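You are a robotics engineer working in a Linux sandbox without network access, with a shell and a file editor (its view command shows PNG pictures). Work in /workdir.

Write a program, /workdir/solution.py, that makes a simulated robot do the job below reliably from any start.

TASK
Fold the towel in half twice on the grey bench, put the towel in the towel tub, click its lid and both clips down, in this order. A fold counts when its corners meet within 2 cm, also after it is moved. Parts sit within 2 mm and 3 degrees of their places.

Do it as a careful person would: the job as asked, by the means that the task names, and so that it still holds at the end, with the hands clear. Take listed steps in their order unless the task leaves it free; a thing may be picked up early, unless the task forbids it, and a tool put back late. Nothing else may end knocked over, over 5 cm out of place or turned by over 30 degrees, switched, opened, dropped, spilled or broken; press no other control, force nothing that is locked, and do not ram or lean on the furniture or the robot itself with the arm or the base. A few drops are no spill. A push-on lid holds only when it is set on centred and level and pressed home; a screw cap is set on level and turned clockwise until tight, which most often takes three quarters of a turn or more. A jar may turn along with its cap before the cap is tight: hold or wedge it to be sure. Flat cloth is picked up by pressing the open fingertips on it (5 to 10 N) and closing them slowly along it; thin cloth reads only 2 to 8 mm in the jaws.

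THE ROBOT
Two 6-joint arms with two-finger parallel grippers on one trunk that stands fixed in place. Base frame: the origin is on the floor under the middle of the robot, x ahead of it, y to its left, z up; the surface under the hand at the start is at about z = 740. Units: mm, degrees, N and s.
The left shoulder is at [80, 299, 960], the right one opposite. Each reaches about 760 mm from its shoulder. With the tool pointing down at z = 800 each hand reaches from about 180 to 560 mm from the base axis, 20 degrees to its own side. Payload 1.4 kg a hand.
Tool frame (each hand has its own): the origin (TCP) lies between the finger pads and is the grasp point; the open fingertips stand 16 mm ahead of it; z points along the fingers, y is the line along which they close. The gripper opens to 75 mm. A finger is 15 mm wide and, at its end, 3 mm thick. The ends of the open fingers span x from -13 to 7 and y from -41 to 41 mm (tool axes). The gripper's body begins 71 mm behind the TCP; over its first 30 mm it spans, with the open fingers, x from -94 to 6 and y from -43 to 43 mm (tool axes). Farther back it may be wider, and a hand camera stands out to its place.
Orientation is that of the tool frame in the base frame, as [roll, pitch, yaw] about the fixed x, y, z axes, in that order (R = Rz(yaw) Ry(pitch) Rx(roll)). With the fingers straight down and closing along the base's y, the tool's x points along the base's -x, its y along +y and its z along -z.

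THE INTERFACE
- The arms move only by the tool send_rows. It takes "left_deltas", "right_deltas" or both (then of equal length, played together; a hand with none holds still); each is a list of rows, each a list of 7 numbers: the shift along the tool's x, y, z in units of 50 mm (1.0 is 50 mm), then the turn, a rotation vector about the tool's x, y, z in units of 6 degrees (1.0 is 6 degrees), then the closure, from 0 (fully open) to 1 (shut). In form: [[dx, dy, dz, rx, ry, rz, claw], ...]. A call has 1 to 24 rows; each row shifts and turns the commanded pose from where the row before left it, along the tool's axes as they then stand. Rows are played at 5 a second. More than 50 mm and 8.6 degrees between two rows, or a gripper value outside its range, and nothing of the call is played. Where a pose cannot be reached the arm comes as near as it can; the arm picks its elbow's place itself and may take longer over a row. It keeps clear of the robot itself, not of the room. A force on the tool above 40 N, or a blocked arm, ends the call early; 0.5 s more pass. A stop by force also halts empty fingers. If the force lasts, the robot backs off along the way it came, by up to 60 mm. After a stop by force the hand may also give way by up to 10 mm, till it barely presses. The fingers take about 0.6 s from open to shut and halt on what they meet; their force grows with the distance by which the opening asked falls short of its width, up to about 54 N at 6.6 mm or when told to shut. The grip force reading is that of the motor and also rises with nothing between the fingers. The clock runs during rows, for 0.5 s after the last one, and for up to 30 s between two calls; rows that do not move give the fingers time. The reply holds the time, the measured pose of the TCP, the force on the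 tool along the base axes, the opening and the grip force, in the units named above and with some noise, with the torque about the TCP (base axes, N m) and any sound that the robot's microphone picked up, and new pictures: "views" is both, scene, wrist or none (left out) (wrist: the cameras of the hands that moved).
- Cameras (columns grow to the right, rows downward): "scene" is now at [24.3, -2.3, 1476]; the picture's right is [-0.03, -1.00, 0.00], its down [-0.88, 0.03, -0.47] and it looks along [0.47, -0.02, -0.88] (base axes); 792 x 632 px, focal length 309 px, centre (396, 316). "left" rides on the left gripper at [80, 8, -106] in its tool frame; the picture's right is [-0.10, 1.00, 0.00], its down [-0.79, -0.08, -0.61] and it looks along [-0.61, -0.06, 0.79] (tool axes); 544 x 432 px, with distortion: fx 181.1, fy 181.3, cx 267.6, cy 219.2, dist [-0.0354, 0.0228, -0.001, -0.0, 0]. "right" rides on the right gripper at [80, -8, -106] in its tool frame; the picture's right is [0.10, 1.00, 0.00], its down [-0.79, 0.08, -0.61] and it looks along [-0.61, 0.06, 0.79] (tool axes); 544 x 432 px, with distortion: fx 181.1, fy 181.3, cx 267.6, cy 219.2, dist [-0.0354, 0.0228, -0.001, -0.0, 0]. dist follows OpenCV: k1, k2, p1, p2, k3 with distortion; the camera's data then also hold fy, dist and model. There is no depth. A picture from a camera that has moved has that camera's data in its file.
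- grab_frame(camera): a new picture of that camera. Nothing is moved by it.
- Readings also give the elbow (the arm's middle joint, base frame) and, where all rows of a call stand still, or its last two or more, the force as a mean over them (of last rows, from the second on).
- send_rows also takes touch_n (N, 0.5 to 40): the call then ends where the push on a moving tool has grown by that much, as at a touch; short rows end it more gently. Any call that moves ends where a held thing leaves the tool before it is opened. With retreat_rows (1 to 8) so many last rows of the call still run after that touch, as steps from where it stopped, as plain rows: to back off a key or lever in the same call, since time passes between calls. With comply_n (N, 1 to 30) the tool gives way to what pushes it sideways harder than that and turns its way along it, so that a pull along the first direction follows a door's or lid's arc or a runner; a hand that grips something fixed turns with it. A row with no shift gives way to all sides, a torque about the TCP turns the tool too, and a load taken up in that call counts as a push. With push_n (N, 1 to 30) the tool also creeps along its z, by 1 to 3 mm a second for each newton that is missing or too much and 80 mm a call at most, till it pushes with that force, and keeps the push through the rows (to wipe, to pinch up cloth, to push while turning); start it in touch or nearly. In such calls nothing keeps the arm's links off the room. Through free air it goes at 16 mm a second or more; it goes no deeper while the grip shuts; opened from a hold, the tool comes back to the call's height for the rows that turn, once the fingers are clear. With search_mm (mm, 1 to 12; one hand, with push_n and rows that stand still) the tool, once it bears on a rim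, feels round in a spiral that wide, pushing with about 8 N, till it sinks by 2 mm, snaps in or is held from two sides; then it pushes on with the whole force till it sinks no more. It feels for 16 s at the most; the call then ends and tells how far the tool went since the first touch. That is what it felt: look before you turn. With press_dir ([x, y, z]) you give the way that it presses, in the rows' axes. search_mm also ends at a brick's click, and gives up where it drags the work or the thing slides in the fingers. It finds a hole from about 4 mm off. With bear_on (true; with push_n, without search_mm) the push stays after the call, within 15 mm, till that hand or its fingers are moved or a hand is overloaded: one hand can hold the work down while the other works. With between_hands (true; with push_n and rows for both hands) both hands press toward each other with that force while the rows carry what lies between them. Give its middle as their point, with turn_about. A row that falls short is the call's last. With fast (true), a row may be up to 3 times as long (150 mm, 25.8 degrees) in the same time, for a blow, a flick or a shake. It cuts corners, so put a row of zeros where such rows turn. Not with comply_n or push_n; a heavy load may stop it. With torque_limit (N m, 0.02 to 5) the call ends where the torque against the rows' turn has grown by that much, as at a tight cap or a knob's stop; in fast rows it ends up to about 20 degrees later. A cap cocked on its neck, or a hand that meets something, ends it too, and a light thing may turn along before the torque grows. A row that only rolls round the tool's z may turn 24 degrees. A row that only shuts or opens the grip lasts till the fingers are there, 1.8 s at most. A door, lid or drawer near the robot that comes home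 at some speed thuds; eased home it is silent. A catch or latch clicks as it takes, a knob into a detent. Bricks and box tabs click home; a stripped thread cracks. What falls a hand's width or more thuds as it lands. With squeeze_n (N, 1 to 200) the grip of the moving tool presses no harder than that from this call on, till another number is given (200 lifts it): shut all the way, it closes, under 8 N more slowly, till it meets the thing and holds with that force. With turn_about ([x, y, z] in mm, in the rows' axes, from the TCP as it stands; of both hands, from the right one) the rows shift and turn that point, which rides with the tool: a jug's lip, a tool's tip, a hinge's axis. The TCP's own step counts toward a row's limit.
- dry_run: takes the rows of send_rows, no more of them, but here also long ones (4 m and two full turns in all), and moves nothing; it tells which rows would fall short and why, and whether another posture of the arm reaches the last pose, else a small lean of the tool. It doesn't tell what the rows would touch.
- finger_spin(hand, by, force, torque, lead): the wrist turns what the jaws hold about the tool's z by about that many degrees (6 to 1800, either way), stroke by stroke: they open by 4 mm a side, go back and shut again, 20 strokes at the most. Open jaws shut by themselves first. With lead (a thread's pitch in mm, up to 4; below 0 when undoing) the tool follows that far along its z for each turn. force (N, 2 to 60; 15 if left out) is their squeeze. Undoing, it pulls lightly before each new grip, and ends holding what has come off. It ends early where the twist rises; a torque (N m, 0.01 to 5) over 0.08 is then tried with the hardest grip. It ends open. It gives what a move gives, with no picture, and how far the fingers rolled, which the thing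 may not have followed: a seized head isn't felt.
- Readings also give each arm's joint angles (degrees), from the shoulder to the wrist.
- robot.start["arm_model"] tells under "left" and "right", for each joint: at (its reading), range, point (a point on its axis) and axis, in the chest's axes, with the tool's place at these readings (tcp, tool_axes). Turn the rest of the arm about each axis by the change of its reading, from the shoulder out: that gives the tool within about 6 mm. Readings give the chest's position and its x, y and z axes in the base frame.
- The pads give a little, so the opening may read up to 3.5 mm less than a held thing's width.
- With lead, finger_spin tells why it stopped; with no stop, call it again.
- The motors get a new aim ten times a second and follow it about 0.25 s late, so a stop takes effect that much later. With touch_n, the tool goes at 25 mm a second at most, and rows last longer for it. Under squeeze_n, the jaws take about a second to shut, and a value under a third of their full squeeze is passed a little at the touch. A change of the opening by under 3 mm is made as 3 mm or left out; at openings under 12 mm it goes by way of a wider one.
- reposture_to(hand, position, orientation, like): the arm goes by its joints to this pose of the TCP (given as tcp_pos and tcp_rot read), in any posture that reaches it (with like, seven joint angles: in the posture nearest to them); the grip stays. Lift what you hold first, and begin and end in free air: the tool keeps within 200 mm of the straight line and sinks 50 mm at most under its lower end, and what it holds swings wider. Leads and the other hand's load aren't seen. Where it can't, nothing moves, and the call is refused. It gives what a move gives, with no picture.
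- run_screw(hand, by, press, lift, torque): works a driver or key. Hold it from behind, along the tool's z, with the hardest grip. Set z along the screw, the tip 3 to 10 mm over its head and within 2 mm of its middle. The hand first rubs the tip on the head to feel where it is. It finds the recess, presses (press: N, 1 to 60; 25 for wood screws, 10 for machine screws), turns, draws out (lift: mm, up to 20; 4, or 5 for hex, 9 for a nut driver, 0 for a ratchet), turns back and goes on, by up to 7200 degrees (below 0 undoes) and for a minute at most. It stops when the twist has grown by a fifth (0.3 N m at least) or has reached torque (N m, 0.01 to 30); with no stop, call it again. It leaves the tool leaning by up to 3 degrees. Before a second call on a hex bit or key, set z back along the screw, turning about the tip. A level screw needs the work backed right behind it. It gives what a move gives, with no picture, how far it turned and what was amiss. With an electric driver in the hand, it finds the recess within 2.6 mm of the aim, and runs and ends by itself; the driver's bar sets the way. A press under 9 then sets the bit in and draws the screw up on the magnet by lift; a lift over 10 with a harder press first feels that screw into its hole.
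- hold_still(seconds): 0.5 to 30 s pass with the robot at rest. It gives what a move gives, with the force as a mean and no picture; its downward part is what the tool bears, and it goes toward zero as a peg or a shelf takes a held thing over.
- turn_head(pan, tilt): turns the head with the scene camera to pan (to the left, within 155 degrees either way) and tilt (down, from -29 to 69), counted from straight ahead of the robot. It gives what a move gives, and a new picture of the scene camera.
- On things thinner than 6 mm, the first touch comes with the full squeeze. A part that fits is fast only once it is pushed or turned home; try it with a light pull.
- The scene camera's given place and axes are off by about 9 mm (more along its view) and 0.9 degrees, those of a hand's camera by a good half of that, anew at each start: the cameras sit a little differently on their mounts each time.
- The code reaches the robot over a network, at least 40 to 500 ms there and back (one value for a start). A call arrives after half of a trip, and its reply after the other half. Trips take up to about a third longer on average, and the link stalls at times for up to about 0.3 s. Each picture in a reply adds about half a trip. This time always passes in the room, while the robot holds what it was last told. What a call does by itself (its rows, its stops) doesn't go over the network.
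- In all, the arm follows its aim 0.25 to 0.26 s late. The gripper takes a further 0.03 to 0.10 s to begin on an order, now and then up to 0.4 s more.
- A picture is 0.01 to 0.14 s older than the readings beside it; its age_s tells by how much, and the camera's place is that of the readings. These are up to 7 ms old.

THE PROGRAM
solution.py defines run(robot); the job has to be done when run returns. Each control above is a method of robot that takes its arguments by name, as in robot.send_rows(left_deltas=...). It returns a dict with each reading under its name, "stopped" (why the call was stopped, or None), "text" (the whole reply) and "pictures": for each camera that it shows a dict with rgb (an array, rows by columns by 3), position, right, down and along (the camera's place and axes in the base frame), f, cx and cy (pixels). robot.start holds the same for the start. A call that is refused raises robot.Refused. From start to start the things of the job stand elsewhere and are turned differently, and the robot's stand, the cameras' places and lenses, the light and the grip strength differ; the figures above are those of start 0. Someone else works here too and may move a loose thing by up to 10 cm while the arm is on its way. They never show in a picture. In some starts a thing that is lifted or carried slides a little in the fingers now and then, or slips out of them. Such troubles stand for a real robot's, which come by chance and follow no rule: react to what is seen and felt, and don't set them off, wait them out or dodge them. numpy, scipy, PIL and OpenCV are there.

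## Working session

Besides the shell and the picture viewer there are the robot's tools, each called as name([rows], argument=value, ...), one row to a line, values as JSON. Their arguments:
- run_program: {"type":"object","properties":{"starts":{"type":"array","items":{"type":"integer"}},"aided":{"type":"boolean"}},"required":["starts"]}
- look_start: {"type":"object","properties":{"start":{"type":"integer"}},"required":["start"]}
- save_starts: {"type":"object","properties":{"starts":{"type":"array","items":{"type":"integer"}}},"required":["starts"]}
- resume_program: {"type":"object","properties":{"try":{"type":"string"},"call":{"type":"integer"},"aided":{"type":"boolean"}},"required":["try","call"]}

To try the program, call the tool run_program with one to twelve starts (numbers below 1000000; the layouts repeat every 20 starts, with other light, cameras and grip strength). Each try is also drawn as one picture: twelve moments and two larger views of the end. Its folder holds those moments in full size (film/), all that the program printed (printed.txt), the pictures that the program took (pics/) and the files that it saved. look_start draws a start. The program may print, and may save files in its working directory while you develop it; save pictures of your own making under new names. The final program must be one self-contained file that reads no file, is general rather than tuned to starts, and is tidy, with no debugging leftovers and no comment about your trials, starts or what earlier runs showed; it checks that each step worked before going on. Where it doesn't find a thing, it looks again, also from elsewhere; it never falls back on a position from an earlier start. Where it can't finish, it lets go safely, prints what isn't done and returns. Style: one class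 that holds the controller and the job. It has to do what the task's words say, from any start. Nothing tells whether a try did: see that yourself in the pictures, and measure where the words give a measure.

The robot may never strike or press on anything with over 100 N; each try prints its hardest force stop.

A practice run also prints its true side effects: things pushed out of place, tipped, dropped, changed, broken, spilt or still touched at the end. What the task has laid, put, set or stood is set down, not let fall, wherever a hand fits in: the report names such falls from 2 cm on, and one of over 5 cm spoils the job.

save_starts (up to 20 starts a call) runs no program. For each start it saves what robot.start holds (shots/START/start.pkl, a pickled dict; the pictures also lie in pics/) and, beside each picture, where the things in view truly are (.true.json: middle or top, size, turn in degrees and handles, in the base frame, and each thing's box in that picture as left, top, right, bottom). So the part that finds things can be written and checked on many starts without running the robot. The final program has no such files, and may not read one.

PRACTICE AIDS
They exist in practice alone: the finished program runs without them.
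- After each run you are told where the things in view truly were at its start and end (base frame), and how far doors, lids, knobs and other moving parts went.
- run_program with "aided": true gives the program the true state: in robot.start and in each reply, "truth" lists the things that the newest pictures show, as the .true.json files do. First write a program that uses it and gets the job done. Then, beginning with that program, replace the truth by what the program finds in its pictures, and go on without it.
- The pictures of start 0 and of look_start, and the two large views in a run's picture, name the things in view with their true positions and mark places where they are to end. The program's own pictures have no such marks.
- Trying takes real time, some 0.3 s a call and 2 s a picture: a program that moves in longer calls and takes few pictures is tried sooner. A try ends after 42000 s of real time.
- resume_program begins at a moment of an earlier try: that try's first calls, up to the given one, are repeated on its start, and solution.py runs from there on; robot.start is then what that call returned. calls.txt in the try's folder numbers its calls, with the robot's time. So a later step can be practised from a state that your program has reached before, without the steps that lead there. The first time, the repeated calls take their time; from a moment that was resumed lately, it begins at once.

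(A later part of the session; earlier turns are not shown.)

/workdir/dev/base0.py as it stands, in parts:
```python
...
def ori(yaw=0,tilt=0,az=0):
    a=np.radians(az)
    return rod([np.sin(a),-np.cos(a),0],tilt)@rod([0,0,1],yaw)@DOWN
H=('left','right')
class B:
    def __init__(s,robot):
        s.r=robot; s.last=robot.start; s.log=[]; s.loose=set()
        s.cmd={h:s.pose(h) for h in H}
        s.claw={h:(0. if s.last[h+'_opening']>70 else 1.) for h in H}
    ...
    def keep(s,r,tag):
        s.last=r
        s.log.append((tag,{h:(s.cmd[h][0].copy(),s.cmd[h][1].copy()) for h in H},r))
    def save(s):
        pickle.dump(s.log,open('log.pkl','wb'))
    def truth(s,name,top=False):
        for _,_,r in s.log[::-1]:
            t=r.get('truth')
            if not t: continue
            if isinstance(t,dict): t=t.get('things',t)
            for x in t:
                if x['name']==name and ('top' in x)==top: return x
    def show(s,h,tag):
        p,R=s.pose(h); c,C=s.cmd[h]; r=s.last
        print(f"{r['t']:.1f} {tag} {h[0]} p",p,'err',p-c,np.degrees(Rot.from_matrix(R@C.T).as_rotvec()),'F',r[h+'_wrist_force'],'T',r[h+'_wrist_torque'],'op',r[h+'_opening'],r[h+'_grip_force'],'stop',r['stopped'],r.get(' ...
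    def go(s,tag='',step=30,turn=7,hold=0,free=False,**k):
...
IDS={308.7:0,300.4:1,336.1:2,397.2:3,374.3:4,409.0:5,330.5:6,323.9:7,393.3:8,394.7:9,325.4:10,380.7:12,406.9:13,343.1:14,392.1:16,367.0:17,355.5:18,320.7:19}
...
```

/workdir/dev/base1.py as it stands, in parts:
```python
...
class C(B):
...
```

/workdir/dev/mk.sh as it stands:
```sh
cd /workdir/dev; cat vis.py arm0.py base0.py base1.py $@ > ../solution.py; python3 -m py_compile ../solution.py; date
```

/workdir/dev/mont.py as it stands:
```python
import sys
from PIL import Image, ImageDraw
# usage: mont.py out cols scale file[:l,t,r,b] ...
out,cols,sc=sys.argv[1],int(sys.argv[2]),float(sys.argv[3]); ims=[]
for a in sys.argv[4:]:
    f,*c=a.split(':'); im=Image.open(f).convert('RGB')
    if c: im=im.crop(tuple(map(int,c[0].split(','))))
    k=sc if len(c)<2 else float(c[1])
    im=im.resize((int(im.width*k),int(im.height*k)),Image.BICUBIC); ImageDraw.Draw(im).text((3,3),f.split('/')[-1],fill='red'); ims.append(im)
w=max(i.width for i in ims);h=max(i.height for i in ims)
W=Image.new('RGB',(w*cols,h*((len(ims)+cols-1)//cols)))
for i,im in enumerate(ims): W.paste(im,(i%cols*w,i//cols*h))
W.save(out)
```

```bash
cd /workdir; for s in 12 16 10; do echo == $s; grep -E "LID|>>|^err" runs/005_start$s/printed.txt | grep -v "LID [123][05]" | cut -c1-170 | head -$([ $s = 10 ] && echo 5 || echo 18); done; for s in 0 6 1 4 7; do echo == $s; grep -E "press|felt|pinch" runs/005_start$s/printed.txt | sed 's/ T \[.*\] op/ op/; s/ dq.*//; s/err.* F/F/' | cut -c1-150; done; cd runs; python3 ../dev/mont.py ../pics/z.png 6 1.3 $(for s in 0 6 1 4 7; do for h in left right; do for k in 003 004 005; do echo 005_start$s/pics/${k}_$h.png:170,110,375,270; done; done; done)
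```

```text
== 12
   LID start [350.0, 229.0, 758.0] -92.0 0 [740.0, 777.0] clips [354.0, 348.0, 750.0] 99.9 [345.0, 110.0, 750.0] 99.9 TUB [602.0, 313.0, 769.0] -81.0 0 real 0
   LID hover [350.0, 229.0, 758.0] -92.0 0 [740.0, 777.0] clips [354.0, 348.0, 750.0] 99.9 [345.0, 110.0, 750.0] 99.9 TUB [602.0, 313.0, 769.0] -81.0 0 real 13
err [ 6.1 -3.1  2.9] [ 4.4 -6.7 -0.5 -0.3 -1.6  1.8]
   LID shut [350.0, 230.0, 759.0] -92.0 0 [740.0, 777.0] clips [355.0, 349.0, 751.0] 99.9 [346.0, 111.0, 751.0] 99.9 TUB [602.0, 313.0, 769.0] -81.0 0 real 38
   LID lift [373.0, 231.0, 881.0] -92.0 2 [859.0, 904.0] clips [378.0, 350.0, 874.0] 99.9 [368.0, 112.0, 872.0] 99.9 TUB [602.0, 313.0, 769.0] -81.0 0 real 55
   LID servo [599.0, 309.0, 841.0] -82.0 2 [819.0, 863.0] clips [582.0, 427.0, 834.0] 99.9 [616.0, 192.0, 832.0] 99.9 TUB [602.0, 313.0, 769.0] -81.0 0 real 107
   LID servo [602.0, 314.0, 837.0] -81.0 1 [817.0, 857.0] clips [583.0, 431.0, 829.0] 99.9 [621.0, 196.0, 829.0] 99.9 TUB [602.0, 313.0, 769.0] -81.0 0 real 114
   LID servo [602.0, 314.0, 829.0] -81.0 0 [810.0, 848.0] clips [582.0, 431.0, 821.0] 99.9 [621.0, 197.0, 821.0] 99.9 TUB [602.0, 313.0, 769.0] -81.0 0 real 122
   LID servo [602.0, 314.0, 826.0] -81.0 0 [806.0, 845.0] clips [583.0, 432.0, 817.0] 99.9 [622.0, 197.0, 818.0] 99.9 TUB [602.0, 313.0, 769.0] -81.0 0 real 128
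   LID servo [601.0, 314.0, 818.0] -81.0 0 [800.0, 837.0] clips [583.0, 432.0, 810.0] 99.9 [619.0, 196.0, 810.0] 99.9 TUB [602.0, 313.0, 769.0] -81.0 0 real 135
   LID set [602.0, 314.0, 812.0] -81.0 0 [793.0, 831.0] clips [584.0, 431.0, 804.0] 99.9 [620.0, 196.0, 804.0] 99.9 TUB [602.0, 313.0, 769.0] -81.0 0 real 145
   >> ['heard: snap']
   LID 2 [602.0, 314.0, 808.0] -81.0 0 [789.0, 826.0] clips [584.0, 431.0, 800.0] 99.9 [620.0, 196.0, 800.0] 99.9 TUB [602.0, 314.0, 769.0] -81.0 0 real 151
   LID 5 [602.0, 314.0, 808.0] -81.0 0 [789.0, 826.0] clips [584.0, 431.0, 800.0] 99.9 [620.0, 196.0, 799.0] 99.9 TUB [602.0, 314.0, 769.0] -81.0 0 real 159
   LID end [604.0, 314.0, 808.0] -81.0 0 [789.0, 826.0] clips [586.0, 431.0, 799.0] 99.9 [623.0, 196.0, 799.0] 99.9 TUB [604.0, 314.0, 769.0] -81.0 0 real 250
== 16
   LID start [336.0, 231.0, 758.0] 84.0 0 [740.0, 777.0] clips [324.0, 113.0, 750.0] 99.8 [349.0, 349.0, 750.0] 99.8 TUB [600.0, 267.0, 769.0] -85.0 0 real 0
   LID hover [336.0, 231.0, 758.0] 84.0 0 [740.0, 777.0] clips [324.0, 113.0, 750.0] 99.8 [349.0, 349.0, 750.0] 99.8 TUB [600.0, 267.0, 769.0] -85.0 0 real 13
err [-1.2 -3.1  2.9] [-4.8 -5.  -5.4 -1.8 -3.6  1.6]
   LID shut [336.0, 231.0, 758.0] 84.0 0 [740.0, 777.0] clips [323.0, 112.0, 750.0] 99.8 [349.0, 349.0, 750.0] 99.8 TUB [600.0, 267.0, 769.0] -85.0 0 real 38
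   LID lift [360.0, 231.0, 882.0] 84.0 1 [860.0, 903.0] clips [347.0, 113.0, 873.0] 99.8 [372.0, 350.0, 874.0] 99.8 TUB [600.0, 267.0, 769.0] -85.0 0 real 55
   LID servo [592.0, 266.0, 840.0] 94.0 1 [819.0, 862.0] clips [601.0, 147.0, 832.0] 99.7 [582.0, 384.0, 832.0] 99.7 TUB [600.0, 267.0, 769.0] -85.0 0 real 108
   LID servo [601.0, 266.0, 841.0] 95.0 0 [822.0, 860.0] clips [612.0, 148.0, 833.0] 99.7 [591.0, 385.0, 833.0] 99.7 TUB [600.0, 267.0, 769.0] -85.0 0 real 116
   LID servo [601.0, 267.0, 830.0] 95.0 0 [811.0, 849.0] clips [612.0, 149.0, 822.0] 99.7 [591.0, 386.0, 822.0] 99.7 TUB [600.0, 267.0, 769.0] -85.0 0 real 125
   LID servo [600.0, 268.0, 823.0] 95.0 0 [803.0, 842.0] clips [611.0, 149.0, 815.0] 99.7 [589.0, 386.0, 814.0] 99.7 TUB [600.0, 267.0, 769.0] -85.0 0 real 133
   LID servo [600.0, 268.0, 819.0] 95.0 0 [800.0, 839.0] clips [611.0, 149.0, 811.0] 99.7 [589.0, 386.0, 811.0] 99.7 TUB [600.0, 267.0, 769.0] -85.0 0 real 139
   LID set [600.0, 268.0, 811.0] 95.0 0 [791.0, 830.0] clips [611.0, 149.0, 803.0] 99.7 [589.0, 386.0, 802.0] 99.7 TUB [600.0, 267.0, 769.0] -85.0 0 real 149
   >> ['heard: snap']
   LID 2 [600.0, 267.0, 808.0] 95.0 0 [789.0, 826.0] clips [610.0, 149.0, 799.0] 99.7 [589.0, 386.0, 800.0] 99.7 TUB [600.0, 267.0, 769.0] -85.0 0 real 156
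   LID 5 [600.0, 267.0, 808.0] 95.0 0 [789.0, 826.0] clips [610.0, 149.0, 799.0] 99.7 [589.0, 386.0, 799.0] 99.7 TUB [600.0, 267.0, 769.0] -85.0 0 real 164
   LID end [601.0, 268.0, 808.0] 95.0 0 [789.0, 826.0] clips [611.0, 149.0, 799.0] 99.7 [590.0, 386.0, 799.0] 99.7 TUB [601.0, 268.0, 769.0] -85.0 0 real 256
== 10
   LID start [340.0, 162.0, 758.0] -87.0 0 [740.0, 777.0] clips [334.0, 281.0, 750.0] 99.9 [346.0, 43.0, 750.0] 99.9 TUB [584.0, 193.0, 769.0] 93.0 0 real 0
   LID hover [340.0, 162.0, 758.0] -87.0 0 [740.0, 777.0] clips [334.0, 281.0, 750.0] 99.9 [346.0, 43.0, 750.0] 99.9 TUB [584.0, 193.0, 769.0] 93.0 0 real 11
err [-4.8 -1.1  3.3] [-4.8  3.4  3.  -1.1 -0.1 -1.7]
   LID shut [341.0, 162.0, 759.0] -87.0 0 [740.0, 777.0] clips [335.0, 281.0, 750.0] 99.9 [347.0, 43.0, 750.0] 99.9 TUB [584.0, 193.0, 769.0] 93.0 0 real 36
   >> ['stopped in row 7 (left hand): the held thing left the tool; the commanded pose is now the measured one']
== 0
5.2 press l p [257.9  43.5 758.1] F [0.2, -1.1, 6.9] op 30.1 0.0 stop None 
5.2 press r p [ 262.4 -254.8  756.8] F [-0.2, -0.6, 7.9] op 30.4 0.1 stop None 
      felt left [-0. -0. -0.]
      felt right [-0.   0.  -0.5]
7.0 pinch l p [258.   42.6 757.9] F [1.0, -1.3, 4.8] op 24.2 0.0 stop None 
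7.0 pinch r p [ 262.4 -254.1  756.6] F [-1.4, -0.3, 14.2] op 23.2 0.1 stop None 
   TOWEL pinch [[247.0, -277.0, 740.0], [527.0, -281.0, 741.0], [538.0, 70.0, 741.0], [243.0, 73.0, 741.0]] [388.0, -105.0, 742.0] 763.0 0.95 real 68
== 6
5.6 press l p [257.7 -10.5 759.8] F [-0.9, -0.6, 4.7] op 39.9 0.2 stop None 
5.6 press r p [ 261.5 -300.2  757.5] F [-0.2, 0.3, 6.5] op 39.9 0.0 stop None 
      felt left [-0.   0.   0.1]
      felt right [-0.1  0.  -0.1]
7.3 pinch l p [257.9 -11.5 759.4] F [0.3, 0.1, 4.6] op 33.9 0.1 stop None 
7.3 pinch r p [ 261.8 -299.5  756.9] F [-1.1, -0.3, 13.7] op 33.9 0.0 stop None 
   TOWEL pinch [[248.0, -335.0, 742.0], [527.0, -331.0, 741.0], [538.0, 20.0, 741.0], [243.0, 23.0, 741.0]] [389.0, -155.0, 742.0] 764.0 0.95 real 67
== 1
5.9 press l p [247.2  48.1 757.2] F [-1.4, 2.2, 6.9] op 40.0 0.0 stop None 
5.9 press r p [ 249.6 -258.7  755.6] F [-0.2, 0.5, 6.1] op 39.7 0.0 stop None 
      felt left [ 0.   0.1 -7.5]
      felt right [ 0.  -0.1 -4.9]
10.8 pinch l p [250.6  47.8 759.5] F [-0.5, -0.1, -0.4] op 5.3 0.2 stop stopped in row 6 (right hand): the held thing left the tool; the commanded pos
10.8 pinch r p [ 253.9 -258.8  756.8] F [-0.4, 0.0, 0.7] op 4.7 0.2 stop stopped in row 6 (right hand): the held thing left the tool; the commanded po
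   TOWEL pinch [[263.0, -281.0, 746.0], [515.0, -286.0, 741.0], [526.0, 70.0, 741.0], [256.0, 65.0, 741.0]] [376.0, -107.0, 742.0] 759.0 0.92 real 152
== 4
5.9 press l p [267.6  -2.  757.7] F [-2.0, 2.4, 8.0] op 30.0 0.0 stop None 
5.9 press r p [ 269.1 -308.   755.4] F [0.3, 0.5, 6.0] op 30.0 0.1 stop None 
      felt left [ 0.2  0.1 -7.2]
      felt right [-0.1 -0.2 -4.9]
8.5 pinch l p [265.1  -2.2 756.8] F [-0.4, 0.8, 6.5] op 0.0 36.9 stop None 
8.5 pinch r p [ 267.1 -308.8  755.2] F [-0.8, 0.9, 6.5] op 0.0 44.6 stop None 
   TOWEL pinch [[255.0, -333.0, 744.0], [527.0, -331.0, 741.0], [538.0, 20.0, 741.0], [254.0, 20.0, 741.0]] [391.0, -155.0, 743.0] 765.0 0.93 real 113
== 7
6.7 press l p [242.8  -4.1 759.7] F [-0.9, 3.1, 8.0] op 61.2 0.1 stop None 
6.7 press r p [ 245.5 -307.9  755.4] F [-1.8, -0.9, 5.3] op 58.8 0.1 stop None 
      felt left [ 0.4  0.1 -8.5]
      felt right [ 0.1 -0.2 -5.2]
16.2 pinch l p [246.3  -4.2 759.6] F [-0.4, 0.4, 9.0] op 1.8 60.3 stop None 
16.2 pinch r p [ 248.  -307.4  755.6] F [0.3, 0.2, 2.7] op 2.1 60.3 stop None 
   TOWEL pinch [[241.0, -323.0, 741.0], [520.0, -328.0, 741.0], [512.0, 30.0, 741.0], [230.0, 3.0, 741.0]] [370.0, -152.0, 741.0] 755.0 0.94 real 298Traceback (most recent call last):
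  File "/workdir/runs/../dev/mont.py", line 6, in <module>
    f,*c=a.split(':'); im=Image.open(f).convert('RGB')
                          ~~~~~~~~~~^^^
    fp = builtins.open(filename, "rb")
FileNotFoundError: [Errno 2] No such file or directory: '005_start0/pics/004_left.png'
```

View /workdir/pics/z.png

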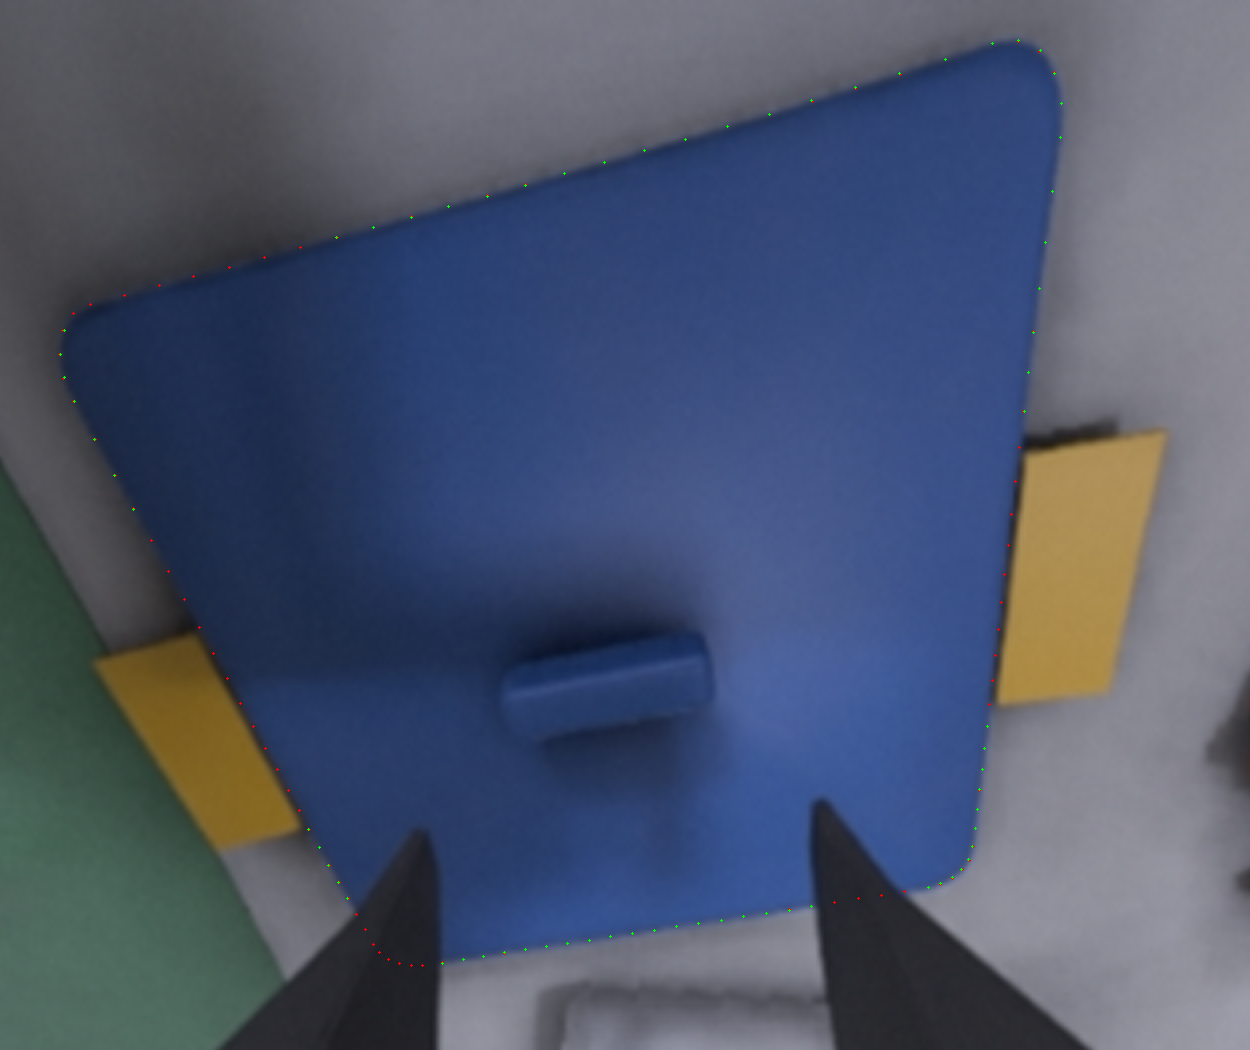

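```bash
cd /workdir/runs; grep -h ">>" 005_start0/printed.txt | head -2 | cut -c1-250; python3 ../dev/mont.py ../pics/z.png 6 1.3 $(for s in 1 4 7; do for h in left right; do for k in 003 004 005 007 010 011; do [ -f 005_start$s/pics/${k}_$h.png ] && [ $s$h != 4right ] && echo 005_start$s/pics/${k}_$h.png:170,110,375,270; done; done; done);  ls 005_start12/pics/*.png | xargs -n1 basename | tr '\n' ' '; ls 005_start1/pics/*left.png | xargs -n1 basename | tr '\n' ' '
```

```text
   >> ["left hand out of reach, approached as far as the arm can: row 4 (row 4: the arm would meet the robot's body; short by 4.0 mm and 1.0 degrees)"]
   >> ["left hand out of reach, approached as far as the arm can: row 1 (row 1: the arm would meet the robot's body; short by 14.0 mm and 0.0 degrees)"]
000_left.png 000_right.png 000_scene.png 003_left.png 003_scene.png 004_left.png 005_left.png 006_left.png 006_scene.png 007_right.png 007_scene.png 008_left.png 009_left.png 009_right.png 009_scene.png 014_scene.png 025_left.png 025_scene.png 027_left.png 027_scene.png 000_left.png 003_left.png 005_left.png 006_left.png 007_left.png 008_left.png 009_left.png 010_left.png 011_left.png 012_left.png 013_left.png 
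```

View /workdir/pics/z.png

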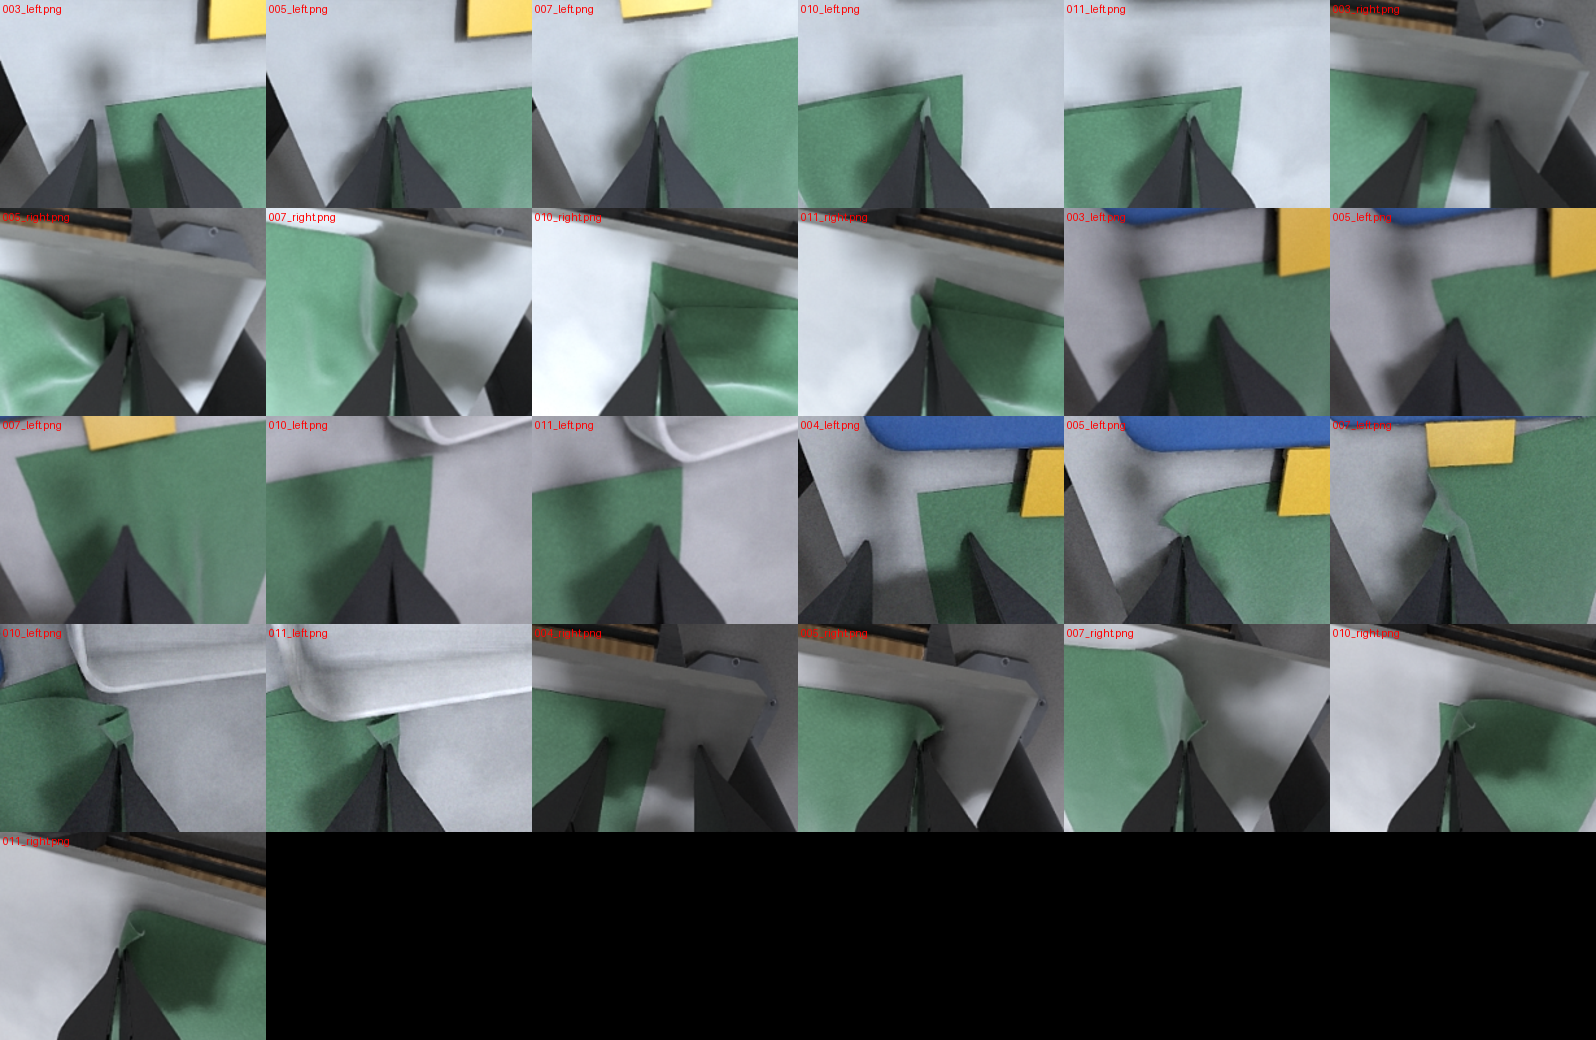

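```bash
cd /workdir/runs; python3 ../dev/mont.py ../pics/z.png 3 1 005_start1/pics/012_left.png:136,70,408,286:2 005_start1/pics/013_left.png:136,40,408,256:2 005_start1/pics/013_right.png:136,40,408,256:2 005_start1/pics/014_scene.png:380,240,561,384:3 005_start1/pics/008_scene.png:330,220,602,436:2 005_start7/pics/014_scene.png:360,240,541,384:3 005_start12/pics/007_right.png 005_start12/pics/025_left.png 005_start12/pics/014_scene.png:150,140,422,356:2; grep -A12 "shut l" 005_start10/printed.txt | cut -c1-200 | head -6
```

```text
9.4 shut l p [344.7 161.6 773.8] err [ 1.5 -1.1  1.8] [-0.3 -0.4  0.1] F [-0.5, 0.3, 0.2] T [-0.06, -0.12, -0.03] op 59.2 59.9 stop None 
   LID shut [341.0, 162.0, 759.0] -87.0 0 [740.0, 777.0] clips [335.0, 281.0, 750.0] 99.9 [347.0, 43.0, 750.0] 99.9 TUB [584.0, 193.0, 769.0] 93.0 0 real 36
11.3 lift l p [365.3 162.  870. ] err [ -7.9  -0.7 -32. ] [ 0.2  0.2 -0. ] F [1.1, 0.3, -1.6] T [0.0, -0.04, -0.03] op 0.0 0.1 stop stopped in row 7 (left hand): the held thing left the tool; the comm
   >> ['stopped in row 7 (left hand): the held thing left the tool; the commanded pose is now the measured one']
   LID lift [351.0, 162.0, 758.0] -86.0 0 [740.0, 777.0] clips [343.0, 281.0, 750.0] 98.4 [359.0, 43.0, 750.0] 98.8 TUB [584.0, 193.0, 769.0] 93.0 0 real 48
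14.8 under r p [331.5 -38.8 831.2] err [ 1.5 -0.8  1.2] [-0.2 -0.4 -0.4] F [1.2, 0.0, 2.3] T [-0.04, 0.01, -0.01] op 75.0 0.0 stop None 
```

View /workdir/pics/z.png

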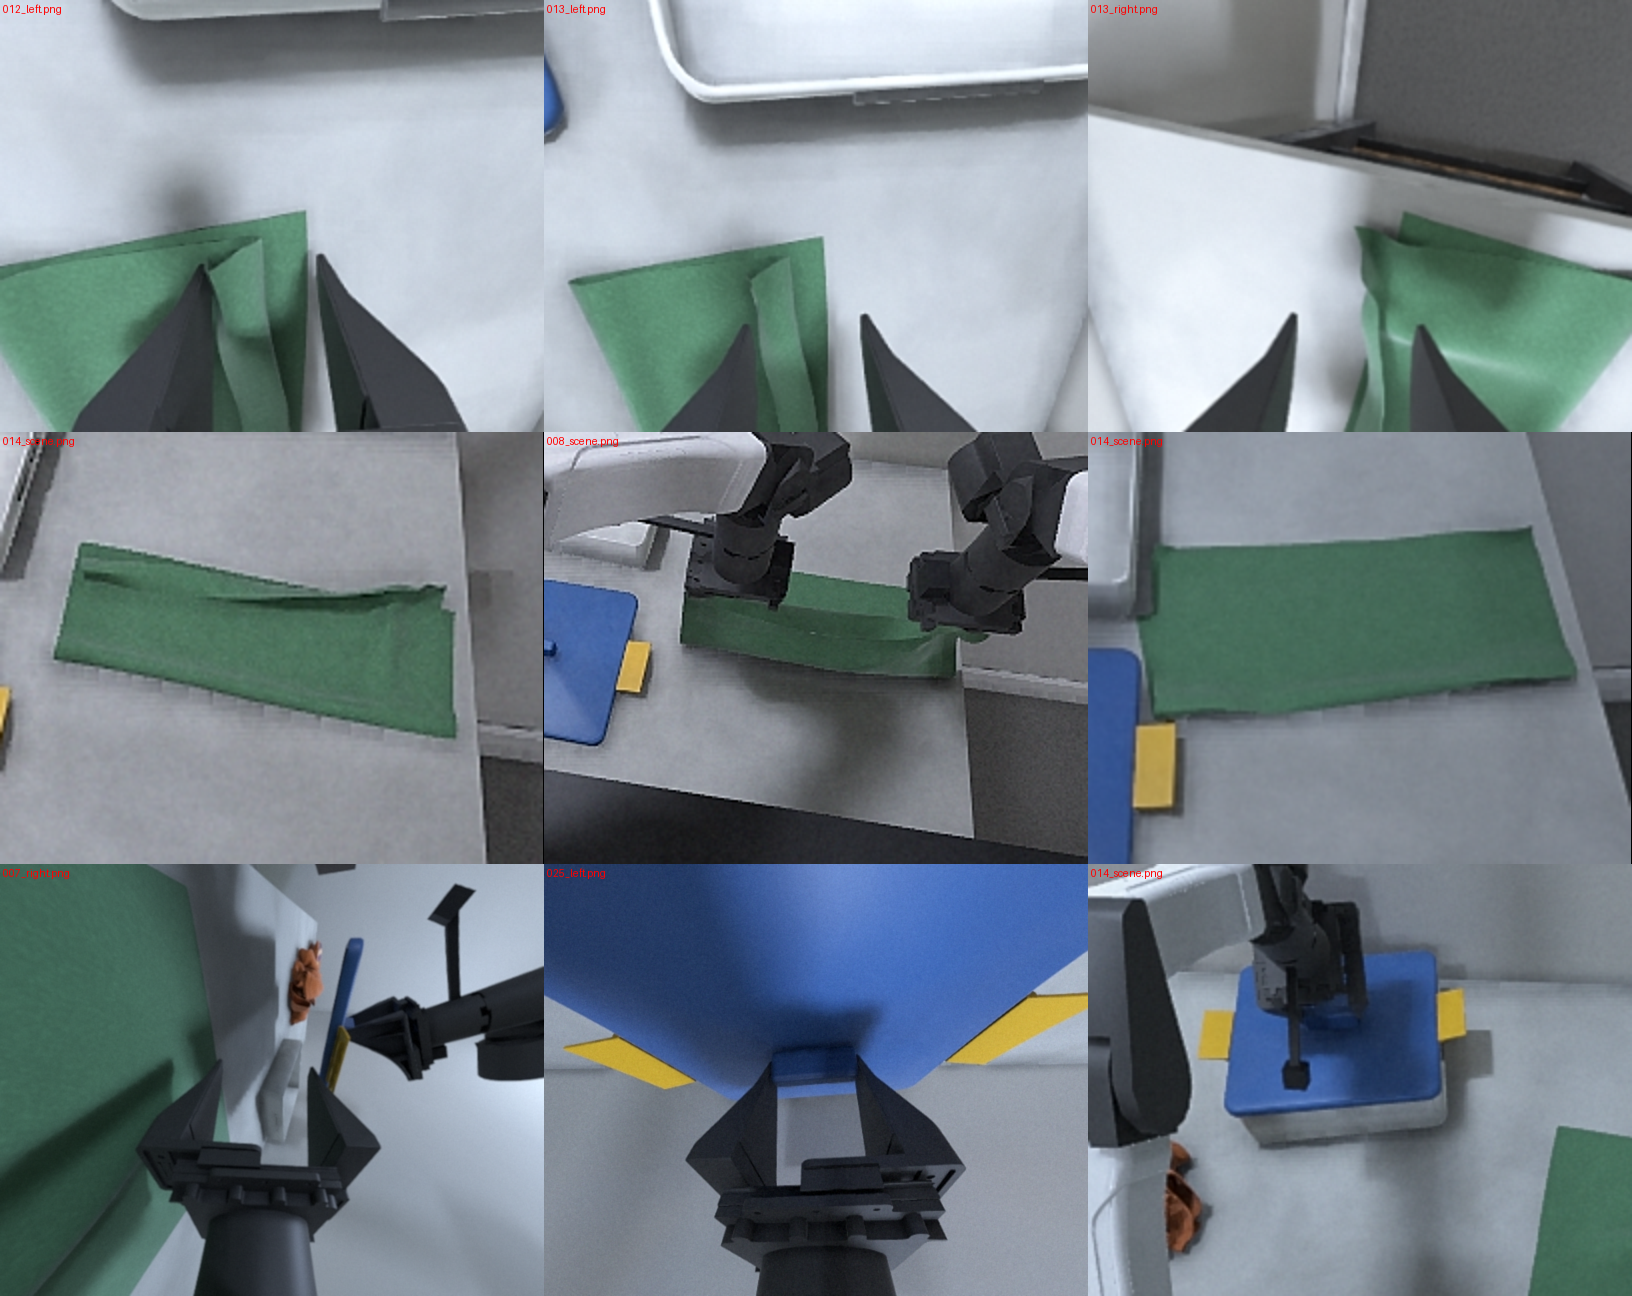

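```bash
cd /workdir/dev; python3 - <<'E'
s=open('base0.py').read()
s=s.replace("H=('left','right')","""H=('left','right')
import builtins
def print(*a):
    with open('log.txt','a') as f: builtins.print(*a,file=f)
""")
s=s.replace(",'T',r[h+'_wrist_torque']","").replace(",'stop',r['stopped'],r.get('sound',''))",")")
open('base0.py','w').write(s)
E
cat > e4.py <<'E'
def run(robot):
    b=C(robot); sid=IDS[robot.start['pictures']['scene']['f']]
    try:
        T=np.array(b.truth('towel')['centre']); L=np.array(b.truth('blue tub lid')['centre']); T[2]=L[2]=0
        b.go('park',left=([260,560,980],ori(50)),right=([260,-560,980],ori(-50)),step=45,hold=1,views='both')
        if sid==0:
          for h,y in (('left',30),('right',-250)):
            for yaw,tilt in ((0,0),(0,-15),(0,-30),(0,20),(0,40),(-45 if h=='left' else 45,0),(-90 if h=='left' else 90,0),(-90 if h=='left' else 90,15)):
                for z in (725,760,830,900):
                    p,R=b.cmd[h]; rows=[]
                    for P,Q in ((np.array([400,y,900.]),ori(yaw,max(tilt,10),0)),(np.array([360,y,z+0.]),ori(yaw,tilt,0))):
                        rows.append([*map(float,R.T@(P-p)/50),*map(float,np.degrees(Rot.from_matrix(R.T@Q).as_rotvec())/6),0]); p,R=P,Q
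                    rows+=[[*map(float,R.T@[-10,0,0]/50),0,0,0,0]]*22
                    print(h,yaw,tilt,z,robot.dry_run(**{h+'_deltas':rows})['text'])
        P=[((40,60,950),(0,10,0),(40,0,950),(0,10,0)),((80,0,880),(0,0,0),(70,0,900),(0,0,0)),((0,-50,900),(-50,0,0),(30,60,900),(50,0,0)),
           ((0,-80,860),(-90,0,0),(0,30,900),(90,0,0)),((0,-40,860),(-90,25,-90),(0,0,930),(60,25,60)),((140,0,850),(0,25,0),(160,0,900),(0,30,0)),
           ((200,0,930),(0,30,0),(100,100,850),(20,25,20)),((50,70,880),(60,0,0),(0,-100,900),(-60,0,0)),((0,100,880),(90,0,0),(0,-150,880),(-90,20,-90)),
           ((0,100,880),(90,25,90),(0,200,900),(45,20,45)),((50,-250,900),(-45,20,-45),(50,-200,900),(-20,0,0)),((150,-200,900),(0,30,0),(150,-150,900),(0,20,0)),
           ((40,60,950),(0,10,0),(40,0,950),(0,10,0))]
        for i,(a,ao,c,co) in enumerate(P):
            cl=[0,0,.5,1][i%4]
            b.go('cal',left=(L+a,ori(*ao),cl),right=(T+c,ori(*co),cl),step=45,turn=8.5,hold=1,views='wrist')
        b.go('park',left=([260,560,980],ori(50)),right=([260,-560,980],ori(-50)),step=45,hold=1,views='scene')
        b.keep(robot.turn_head(pan=20,tilt=50),'head'); b.keep(robot.turn_head(pan=-20,tilt=69),'head')
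    finally: b.save()
E
sh mk.sh e4.py
```

```text
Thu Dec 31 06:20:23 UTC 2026
```

run_program(starts=[0,5,9,7], aided=true)

```text
start 0: the program ran to its end; ended at 63 s after 81 calls; force stops 0; side effects: none; picture: runs/006_start0/film.png
truly, at the start (base frame, mm): towel middle [389.0, -105.0, 742.0], its own corners [[247.0, -282.0, 743.0], [527.0, -281.0, 741.0], [538.0, 70.0, 741.0], [243.0, 71.0, 741.0]], 95% lying open; grey bench top [469.0, 350.0, 740.0], turned -90.0 degrees; towel tub top [608.0, 284.0, 744.0], turned -103.0 degrees; towel tub middle [608.0, 284.0, 769.0], turned -103.0 degrees; blue tub lid middle [340.0, 230.0, 758.0], turned 95.0 degrees; right tub clip middle [328.0, 362.0, 754.0], turned to 99.8 degrees (shut 0.0, open 100.0); left tub clip middle [352.0, 98.0, 754.0], turned to 99.8 degrees (shut 0.0, open 100.0); crumpled t-shirt middle [372.0, 545.0, 770.0], its own corners (two of the hem, then the upper outer ends) [[295.0, 565.0, 742.0], [361.0, 516.0, 744.0], [360.0, 459.0, 741.0], [317.0, 634.0, 741.0]], the middle of its top edge [471.0, 520.0, 749.0], 18% lying open
truly, at the end (base frame, mm): towel middle [389.0, -105.0, 742.0], its own corners [[247.0, -282.0, 743.0], [527.0, -281.0, 741.0], [538.0, 70.0, 741.0], [243.0, 71.0, 741.0]], 95% lying open; grey bench top [469.0, 350.0, 740.0], turned -90.0 degrees; towel tub top [608.0, 284.0, 744.0], turned -103.0 degrees; towel tub middle [608.0, 284.0, 769.0], turned -103.0 degrees; blue tub lid middle [340.0, 230.0, 758.0], turned 95.0 degrees; crumpled t-shirt middle [372.0, 545.0, 770.0], its own corners (two of the hem, then the upper outer ends) [[295.0, 565.0, 742.0], [361.0, 516.0, 744.0], [360.0, 459.0, 741.0], [317.0, 634.0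, 741.0]], the middle of its top edge [471.0, 520.0, 749.0], 18% lying open; right tub clip middle [328.0, 362.0, 754.0], turned to 99.8 degrees (shut 0.0, open 100.0); folded orange t-shirt middle [372.0, 835.0, 771.0], turned -89.0 degrees; folded orange t-shirt middle [381.0, 828.0, 750.0], turned -91.0 degrees
truly, parts that move: right tub clip turns from 0 (shut) to 100 (open) degrees: 99.8 at the start, 99.8 to 99.8 on the way, 99.8 at the end; left tub clip turns from 0 (shut) to 100 (open) degrees: 99.8 at the start, 99.8 to 99.8 on the way, 99.8 at the end

start 5: the program ran to its end; ended at 56 s after 17 calls; force stops 0; side effects: none; picture: runs/006_start5/film.png
truly, at the start (base frame, mm): towel middle [407.0, -41.0, 742.0], its own corners [[253.0, -208.0, 743.0], [532.0, -227.0, 741.0], [568.0, 123.0, 741.0], [273.0, 145.0, 741.0]], 94% lying open; grey bench top [519.0, 400.0, 740.0], turned -90.0 degrees; towel tub top [672.0, 378.0, 744.0], turned -8.0 degrees; towel tub middle [672.0, 378.0, 769.0], turned -8.0 degrees; blue tub lid middle [380.0, 329.0, 758.0], turned -95.0 degrees; left tub clip middle [391.0, 461.0, 754.0], turned to 99.9 degrees (shut 0.0, open 100.0); right tub clip middle [369.0, 197.0, 754.0], turned to 99.9 degrees (shut 0.0, open 100.0); crumpled t-shirt middle [422.0, 595.0, 770.0], its own corners (two of the hem, then the upper outer ends) [[345.0, 615.0, 742.0], [411.0, 566.0, 744.0], [410.0, 509.0, 741.0], [367.0, 684.0, 741.0]], the middle of its top edge [521.0, 570.0, 749.0], 18% lying open
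truly, at the end (base frame, mm): towel middle [407.0, -41.0, 742.0], its own corners [[253.0, -208.0, 743.0], [532.0, -227.0, 741.0], [568.0, 123.0, 741.0], [273.0, 145.0, 741.0]], 94% lying open; grey bench top [519.0, 400.0, 740.0], turned -90.0 degrees; towel tub top [672.0, 378.0, 744.0], turned -8.0 degrees; towel tub middle [672.0, 378.0, 769.0], turned -8.0 degrees; blue tub lid middle [380.0, 329.0, 758.0], turned -95.0 degrees; crumpled t-shirt middle [422.0, 595.0, 770.0], its own corners (two of the hem, then the upper outer ends) [[345.0, 615.0, 742.0], [411.0, 566.0, 744.0], [410.0, 509.0, 741.0], [367.0, 684.0, 741.0]], the middle of its top edge [521.0, 570.0, 749.0], 18% lying open; left tub clip middle [391.0, 461.0, 754.0], turned to 99.9 degrees (shut 0.0, open 100.0); folded orange t-shirt middle [422.0, 885.0, 771.0], turned -89.0 degrees; folded orange t-shirt middle [431.0, 878.0, 750.0], turned -91.0 degrees; right tub clip middle [369.0, 197.0, 754.0], turned to 99.9 degrees (shut 0.0, open 100.0)
truly, parts that move: left tub clip turns from 0 (shut) to 100 (open) degrees: 99.9 at the start, 99.9 to 99.9 on the way, 99.9 at the end; right tub clip turns from 0 (shut) to 100 (open) degrees: 99.9 at the start, 99.9 to 99.9 on the way, 99.9 at the end

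start 9: the program ran to its end; ended at 37 s after 17 calls; force stops 0; side effects: none; picture: runs/006_start9/film.png
truly, at the start (base frame, mm): towel middle [477.0, -39.0, 742.0], its own corners [[327.0, -210.0, 743.0], [607.0, -221.0, 741.0], [634.0, 129.0, 741.0], [339.0, 143.0, 741.0]], 94% lying open; grey bench top [519.0, 400.0, 740.0], turned -90.0 degrees; towel tub top [657.0, 331.0, 744.0], turned -100.0 degrees; towel tub middle [657.0, 331.0, 769.0], turned -100.0 degrees; blue tub lid middle [384.0, 353.0, 758.0], turned -88.0 degrees; right tub clip middle [388.0, 221.0, 754.0], turned to 99.9 degrees (shut 0.0, open 100.0); left tub clip middle [380.0, 486.0, 754.0], turned to 99.9 degrees (shut 0.0, open 100.0); crumpled t-shirt middle [422.0, 595.0, 770.0], its own corners (two of the hem, then the upper outer ends) [[345.0, 615.0, 742.0], [411.0, 566.0, 744.0], [410.0, 509.0, 741.0], [367.0, 684.0, 741.0]], the middle of its top edge [521.0, 570.0, 749.0], 18% lying open
truly, at the end (base frame, mm): towel middle [477.0, -39.0, 742.0], its own corners [[327.0, -210.0, 743.0], [607.0, -221.0, 741.0], [634.0, 129.0, 741.0], [339.0, 143.0, 741.0]], 94% lying open; grey bench top [519.0, 400.0, 740.0], turned -90.0 degrees; towel tub top [657.0, 331.0, 744.0], turned -100.0 degrees; towel tub middle [657.0, 331.0, 769.0], turned -100.0 degrees; blue tub lid middle [384.0, 353.0, 758.0], turned -88.0 degrees; left tub clip middle [380.0, 486.0, 754.0], turned to 99.9 degrees (shut 0.0, open 100.0); crumpled t-shirt middle [422.0, 595.0, 770.0], its own corners (two of the hem, then the upper outer ends) [[345.0, 615.0, 742.0], [411.0, 566.0, 744.0], [410.0, 509.0, 741.0], [367.0, 684.0, 741.0]], the middle of its top edge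 [521.0, 570.0, 749.0], 18% lying open; right tub clip middle [388.0, 221.0, 754.0], turned to 99.9 degrees (shut 0.0, open 100.0)
truly, parts that move: right tub clip turns from 0 (shut) to 100 (open) degrees: 99.9 at the start, 99.9 to 99.9 on the way, 99.9 at the end; left tub clip turns from 0 (shut) to 100 (open) degrees: 99.9 at the start, 99.9 to 99.9 on the way, 99.9 at the end

start 7: the program ran to its end; ended at 47 s after 17 calls; force stops 0; side effects: none; picture: runs/006_start7/film.png
truly, at the start (base frame, mm): towel middle [389.0, -155.0, 742.0], its own corners [[247.0, -332.0, 743.0], [527.0, -331.0, 741.0], [538.0, 20.0, 741.0], [243.0, 21.0, 741.0]], 95% lying open; grey bench top [469.0, 300.0, 740.0], turned -90.0 degrees; towel tub top [595.0, 138.0, 744.0], turned -3.0 degrees; towel tub middle [595.0, 138.0, 769.0], turned -3.0 degrees; blue tub lid middle [339.0, 156.0, 758.0], turned -94.0 degrees; right tub clip middle [331.0, 24.0, 754.0], turned to 99.9 degrees (shut 0.0, open 100.0); left tub clip middle [347.0, 289.0, 754.0], turned to 99.9 degrees (shut 0.0, open 100.0); crumpled t-shirt middle [372.0, 495.0, 770.0], its own corners (two of the hem, then the upper outer ends) [[295.0, 515.0, 742.0], [361.0, 466.0, 744.0], [360.0, 409.0, 741.0], [317.0, 584.0, 741.0]], the middle of its top edge [471.0, 470.0, 749.0], 18% lying open
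truly, at the end (base frame, mm): towel middle [389.0, -155.0, 742.0], its own corners [[247.0, -332.0, 743.0], [527.0, -331.0, 741.0], [538.0, 20.0, 741.0], [243.0, 21.0, 741.0]], 95% lying open; grey bench top [469.0, 300.0, 740.0], turned -90.0 degrees; towel tub top [595.0, 138.0, 744.0], turned -3.0 degrees; towel tub middle [595.0, 138.0, 769.0], turned -3.0 degrees; blue tub lid middle [339.0, 156.0, 758.0], turned -94.0 degrees; crumpled t-shirt middle [372.0, 495.0, 770.0], its own corners (two of the hem, then the upper outer ends) [[295.0, 515.0, 742.0], [361.0, 466.0, 744.0], [360.0, 409.0, 741.0], [317.0, 584.0, 741.0]], the middle of its top edge [471.0, 470.0, 749.0], 18% lying open; folded orange t-shirt middle [372.0, 785.0, 771.0], turned -89.0 degrees; folded orange t-shirt middle [381.0, 778.0, 750.0], turned -91.0 degrees; left tub clip middle [347.0, 289.0, 754.0], turned to 99.9 degrees (shut 0.0, open 100.0)
truly, parts that move: right tub clip turns from 0 (shut) to 100 (open) degrees: 99.9 at the start, 99.9 to 99.9 on the way, 99.9 at the end; left tub clip turns from 0 (shut) to 100 (open) degrees: 99.9 at the start, 99.9 to 99.9 on the way, 99.9 at the end
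```

```bash
cd /workdir/runs; python3 - <<'E'
import re,collections
D=collections.OrderedDict()
for l in open('006_start0/log.txt'):
    m=re.match(r'(left|right) (\S+) (\S+) (\d+) (.*)',l)
    if m:
        k=re.search(r'\(row (\d+): (.*?);',m[5])
        D.setdefault(m.group(1,2,3),[]).append(f"{m[4]}:{360-10*(int(k[1])-2) if k else None} {k[2][-12:] if k and 'body' not in k[2] else ''}")
for k,v in D.items(): print(k,v)
E
grep -h ">>" 006_*/log.txt | cut -c1-160; python3 ../dev/mont.py ../pics/z.png 6 .5 $(ls 006_start7/pics/*_left.png | tail -n +3 | head -12) $(ls 006_start7/pics/*_right.png | tail -n +3 | head -12)
```

```text
('left', '0', '0') ['725:260 ', '760:160 ', '830:160 ', '900:None ']
('left', '0', '-15') ['725:220 ', '760:160 ', '830:170 ', '900:None ']
('left', '0', '-30') ['725:360 he shoulder)', '760:360 he shoulder)', '830:360 he shoulder)', '900:360 he shoulder)']
('left', '0', '20') ['725:290 ', '760:290 ', '830:170 ', '900:None ']
('left', '0', '40') ['725:270 ', '760:310 ', '830:310 ', '900:None ']
('left', '-45', '0') ['725:230 ', '760:210 ', '830:200 ', '900:None ']
('left', '-90', '0') ['725:220 ', '760:220 ', '830:210 ', '900:None ']
('left', '-90', '15') ['725:220 ', '760:240 ', '830:230 ', '900:None ']
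('right', '0', '0') ['725:260 ', '760:200 ', '830:210 ', '900:180 ']
('right', '0', '-15') ['725:220 ', '760:160 ', '830:180 ', '900:150 ']
('right', '0', '-30') ['725:150 ', '760:150 ', '830:170 ', '900:360 he shoulder)']
('right', '0', '20') ['725:290 ', '760:290 ', '830:230 ', '900:240 ']
('right', '0', '40') ['725:270 ', '760:310 ', '830:310 ', '900:270 ']
('right', '45', '0') ['725:230 ', '760:210 ', '830:200 ', '900:170 ']
('right', '90', '0') ['725:220 ', '760:220 ', '830:210 ', '900:170 ']
('right', '90', '15') ['725:220 ', '760:240 ', '830:230 ', '900:180 ']
   >> ['right hand out of reach, approached as far as the arm can: row 2 (row 2: joint 4 at its end (1 is at the shoulder); short by 19.0 mm and 4.0 degrees)']
   >> ['right hand out of reach, approached as far as the arm can: row 1 (row 1: joint 4 at its end (1 is at the shoulder); short by 5.0 mm and 3.0 degrees)']
   >> ["right hand out of reach, approached as far as the arm can: row 15 (row 15: the arm can't take that pose from this posture; short by 20.0 mm and 7.0 degr
   >> ['left hand out of reach, approached as far as the arm can: row 4 (row 4: the arm would meet the other arm; short by 7.0 mm and 6.0 degrees)']
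   >> ['right hand out of reach, approached as far as the arm can: row 12 (row 12: joint 4 at its end (1 is at the shoulder); short by 23.0 mm and 2.0 degrees)'
   >> ['right hand out of reach, approached as far as the arm can: row 1 (row 1: joint 4 at its end (1 is at the shoulder); short by 33.0 mm and 3.0 degrees)']
   >> ['right hand out of reach, approached as far as the arm can: row 1 (row 1: joint 4 at its end (1 is at the shoulder); short by 13.0 mm and 5.0 degrees)']
   >> ['right hand out of reach, approached as far as the arm can: row 2 (row 2: joint 4 at its end (1 is at the shoulder); short by 9.0 mm and 8.0 degrees)']
   >> ["right hand out of reach, approached as far as the arm can: row 7 (row 7: the arm can't take that pose from this posture; short by 5.0 mm and 1.0 degrees
   >> ["right hand out of reach, approached as far as the arm can: row 1 (row 1: the arm can't take that pose from this posture; short by 26.0 mm and 1.0 degree
   >> ['stops so far: 1']
   >> ['stops so far: 1']
   >> ["right hand out of reach, approached as far as the arm can: row 11 (row 11: the arm can't take that pose from this posture; short by 8.0 mm and 3.0 degre
   >> ['right hand out of reach, approached as far as the arm can: row 15 (row 15: joint 4 at its end (1 is at the shoulder); short by 15.0 mm and 1.0 degrees)'
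   >> ['right hand out of reach, approached as far as the arm can: row 1 (row 1: joint 4 at its end (1 is at the shoulder); short by 12.0 mm and 2.0 degrees)', 
   >> ['right hand out of reach, approached as far as the arm can: row 2 (row 2: joint 4 at its end (1 is at the shoulder); short by 17.0 mm and 2.0 degrees)', 
   >> ['stops so far: 2', 'stopped in row 12 (right hand): the arm was blocked; the commanded pose is now the measured one']
```

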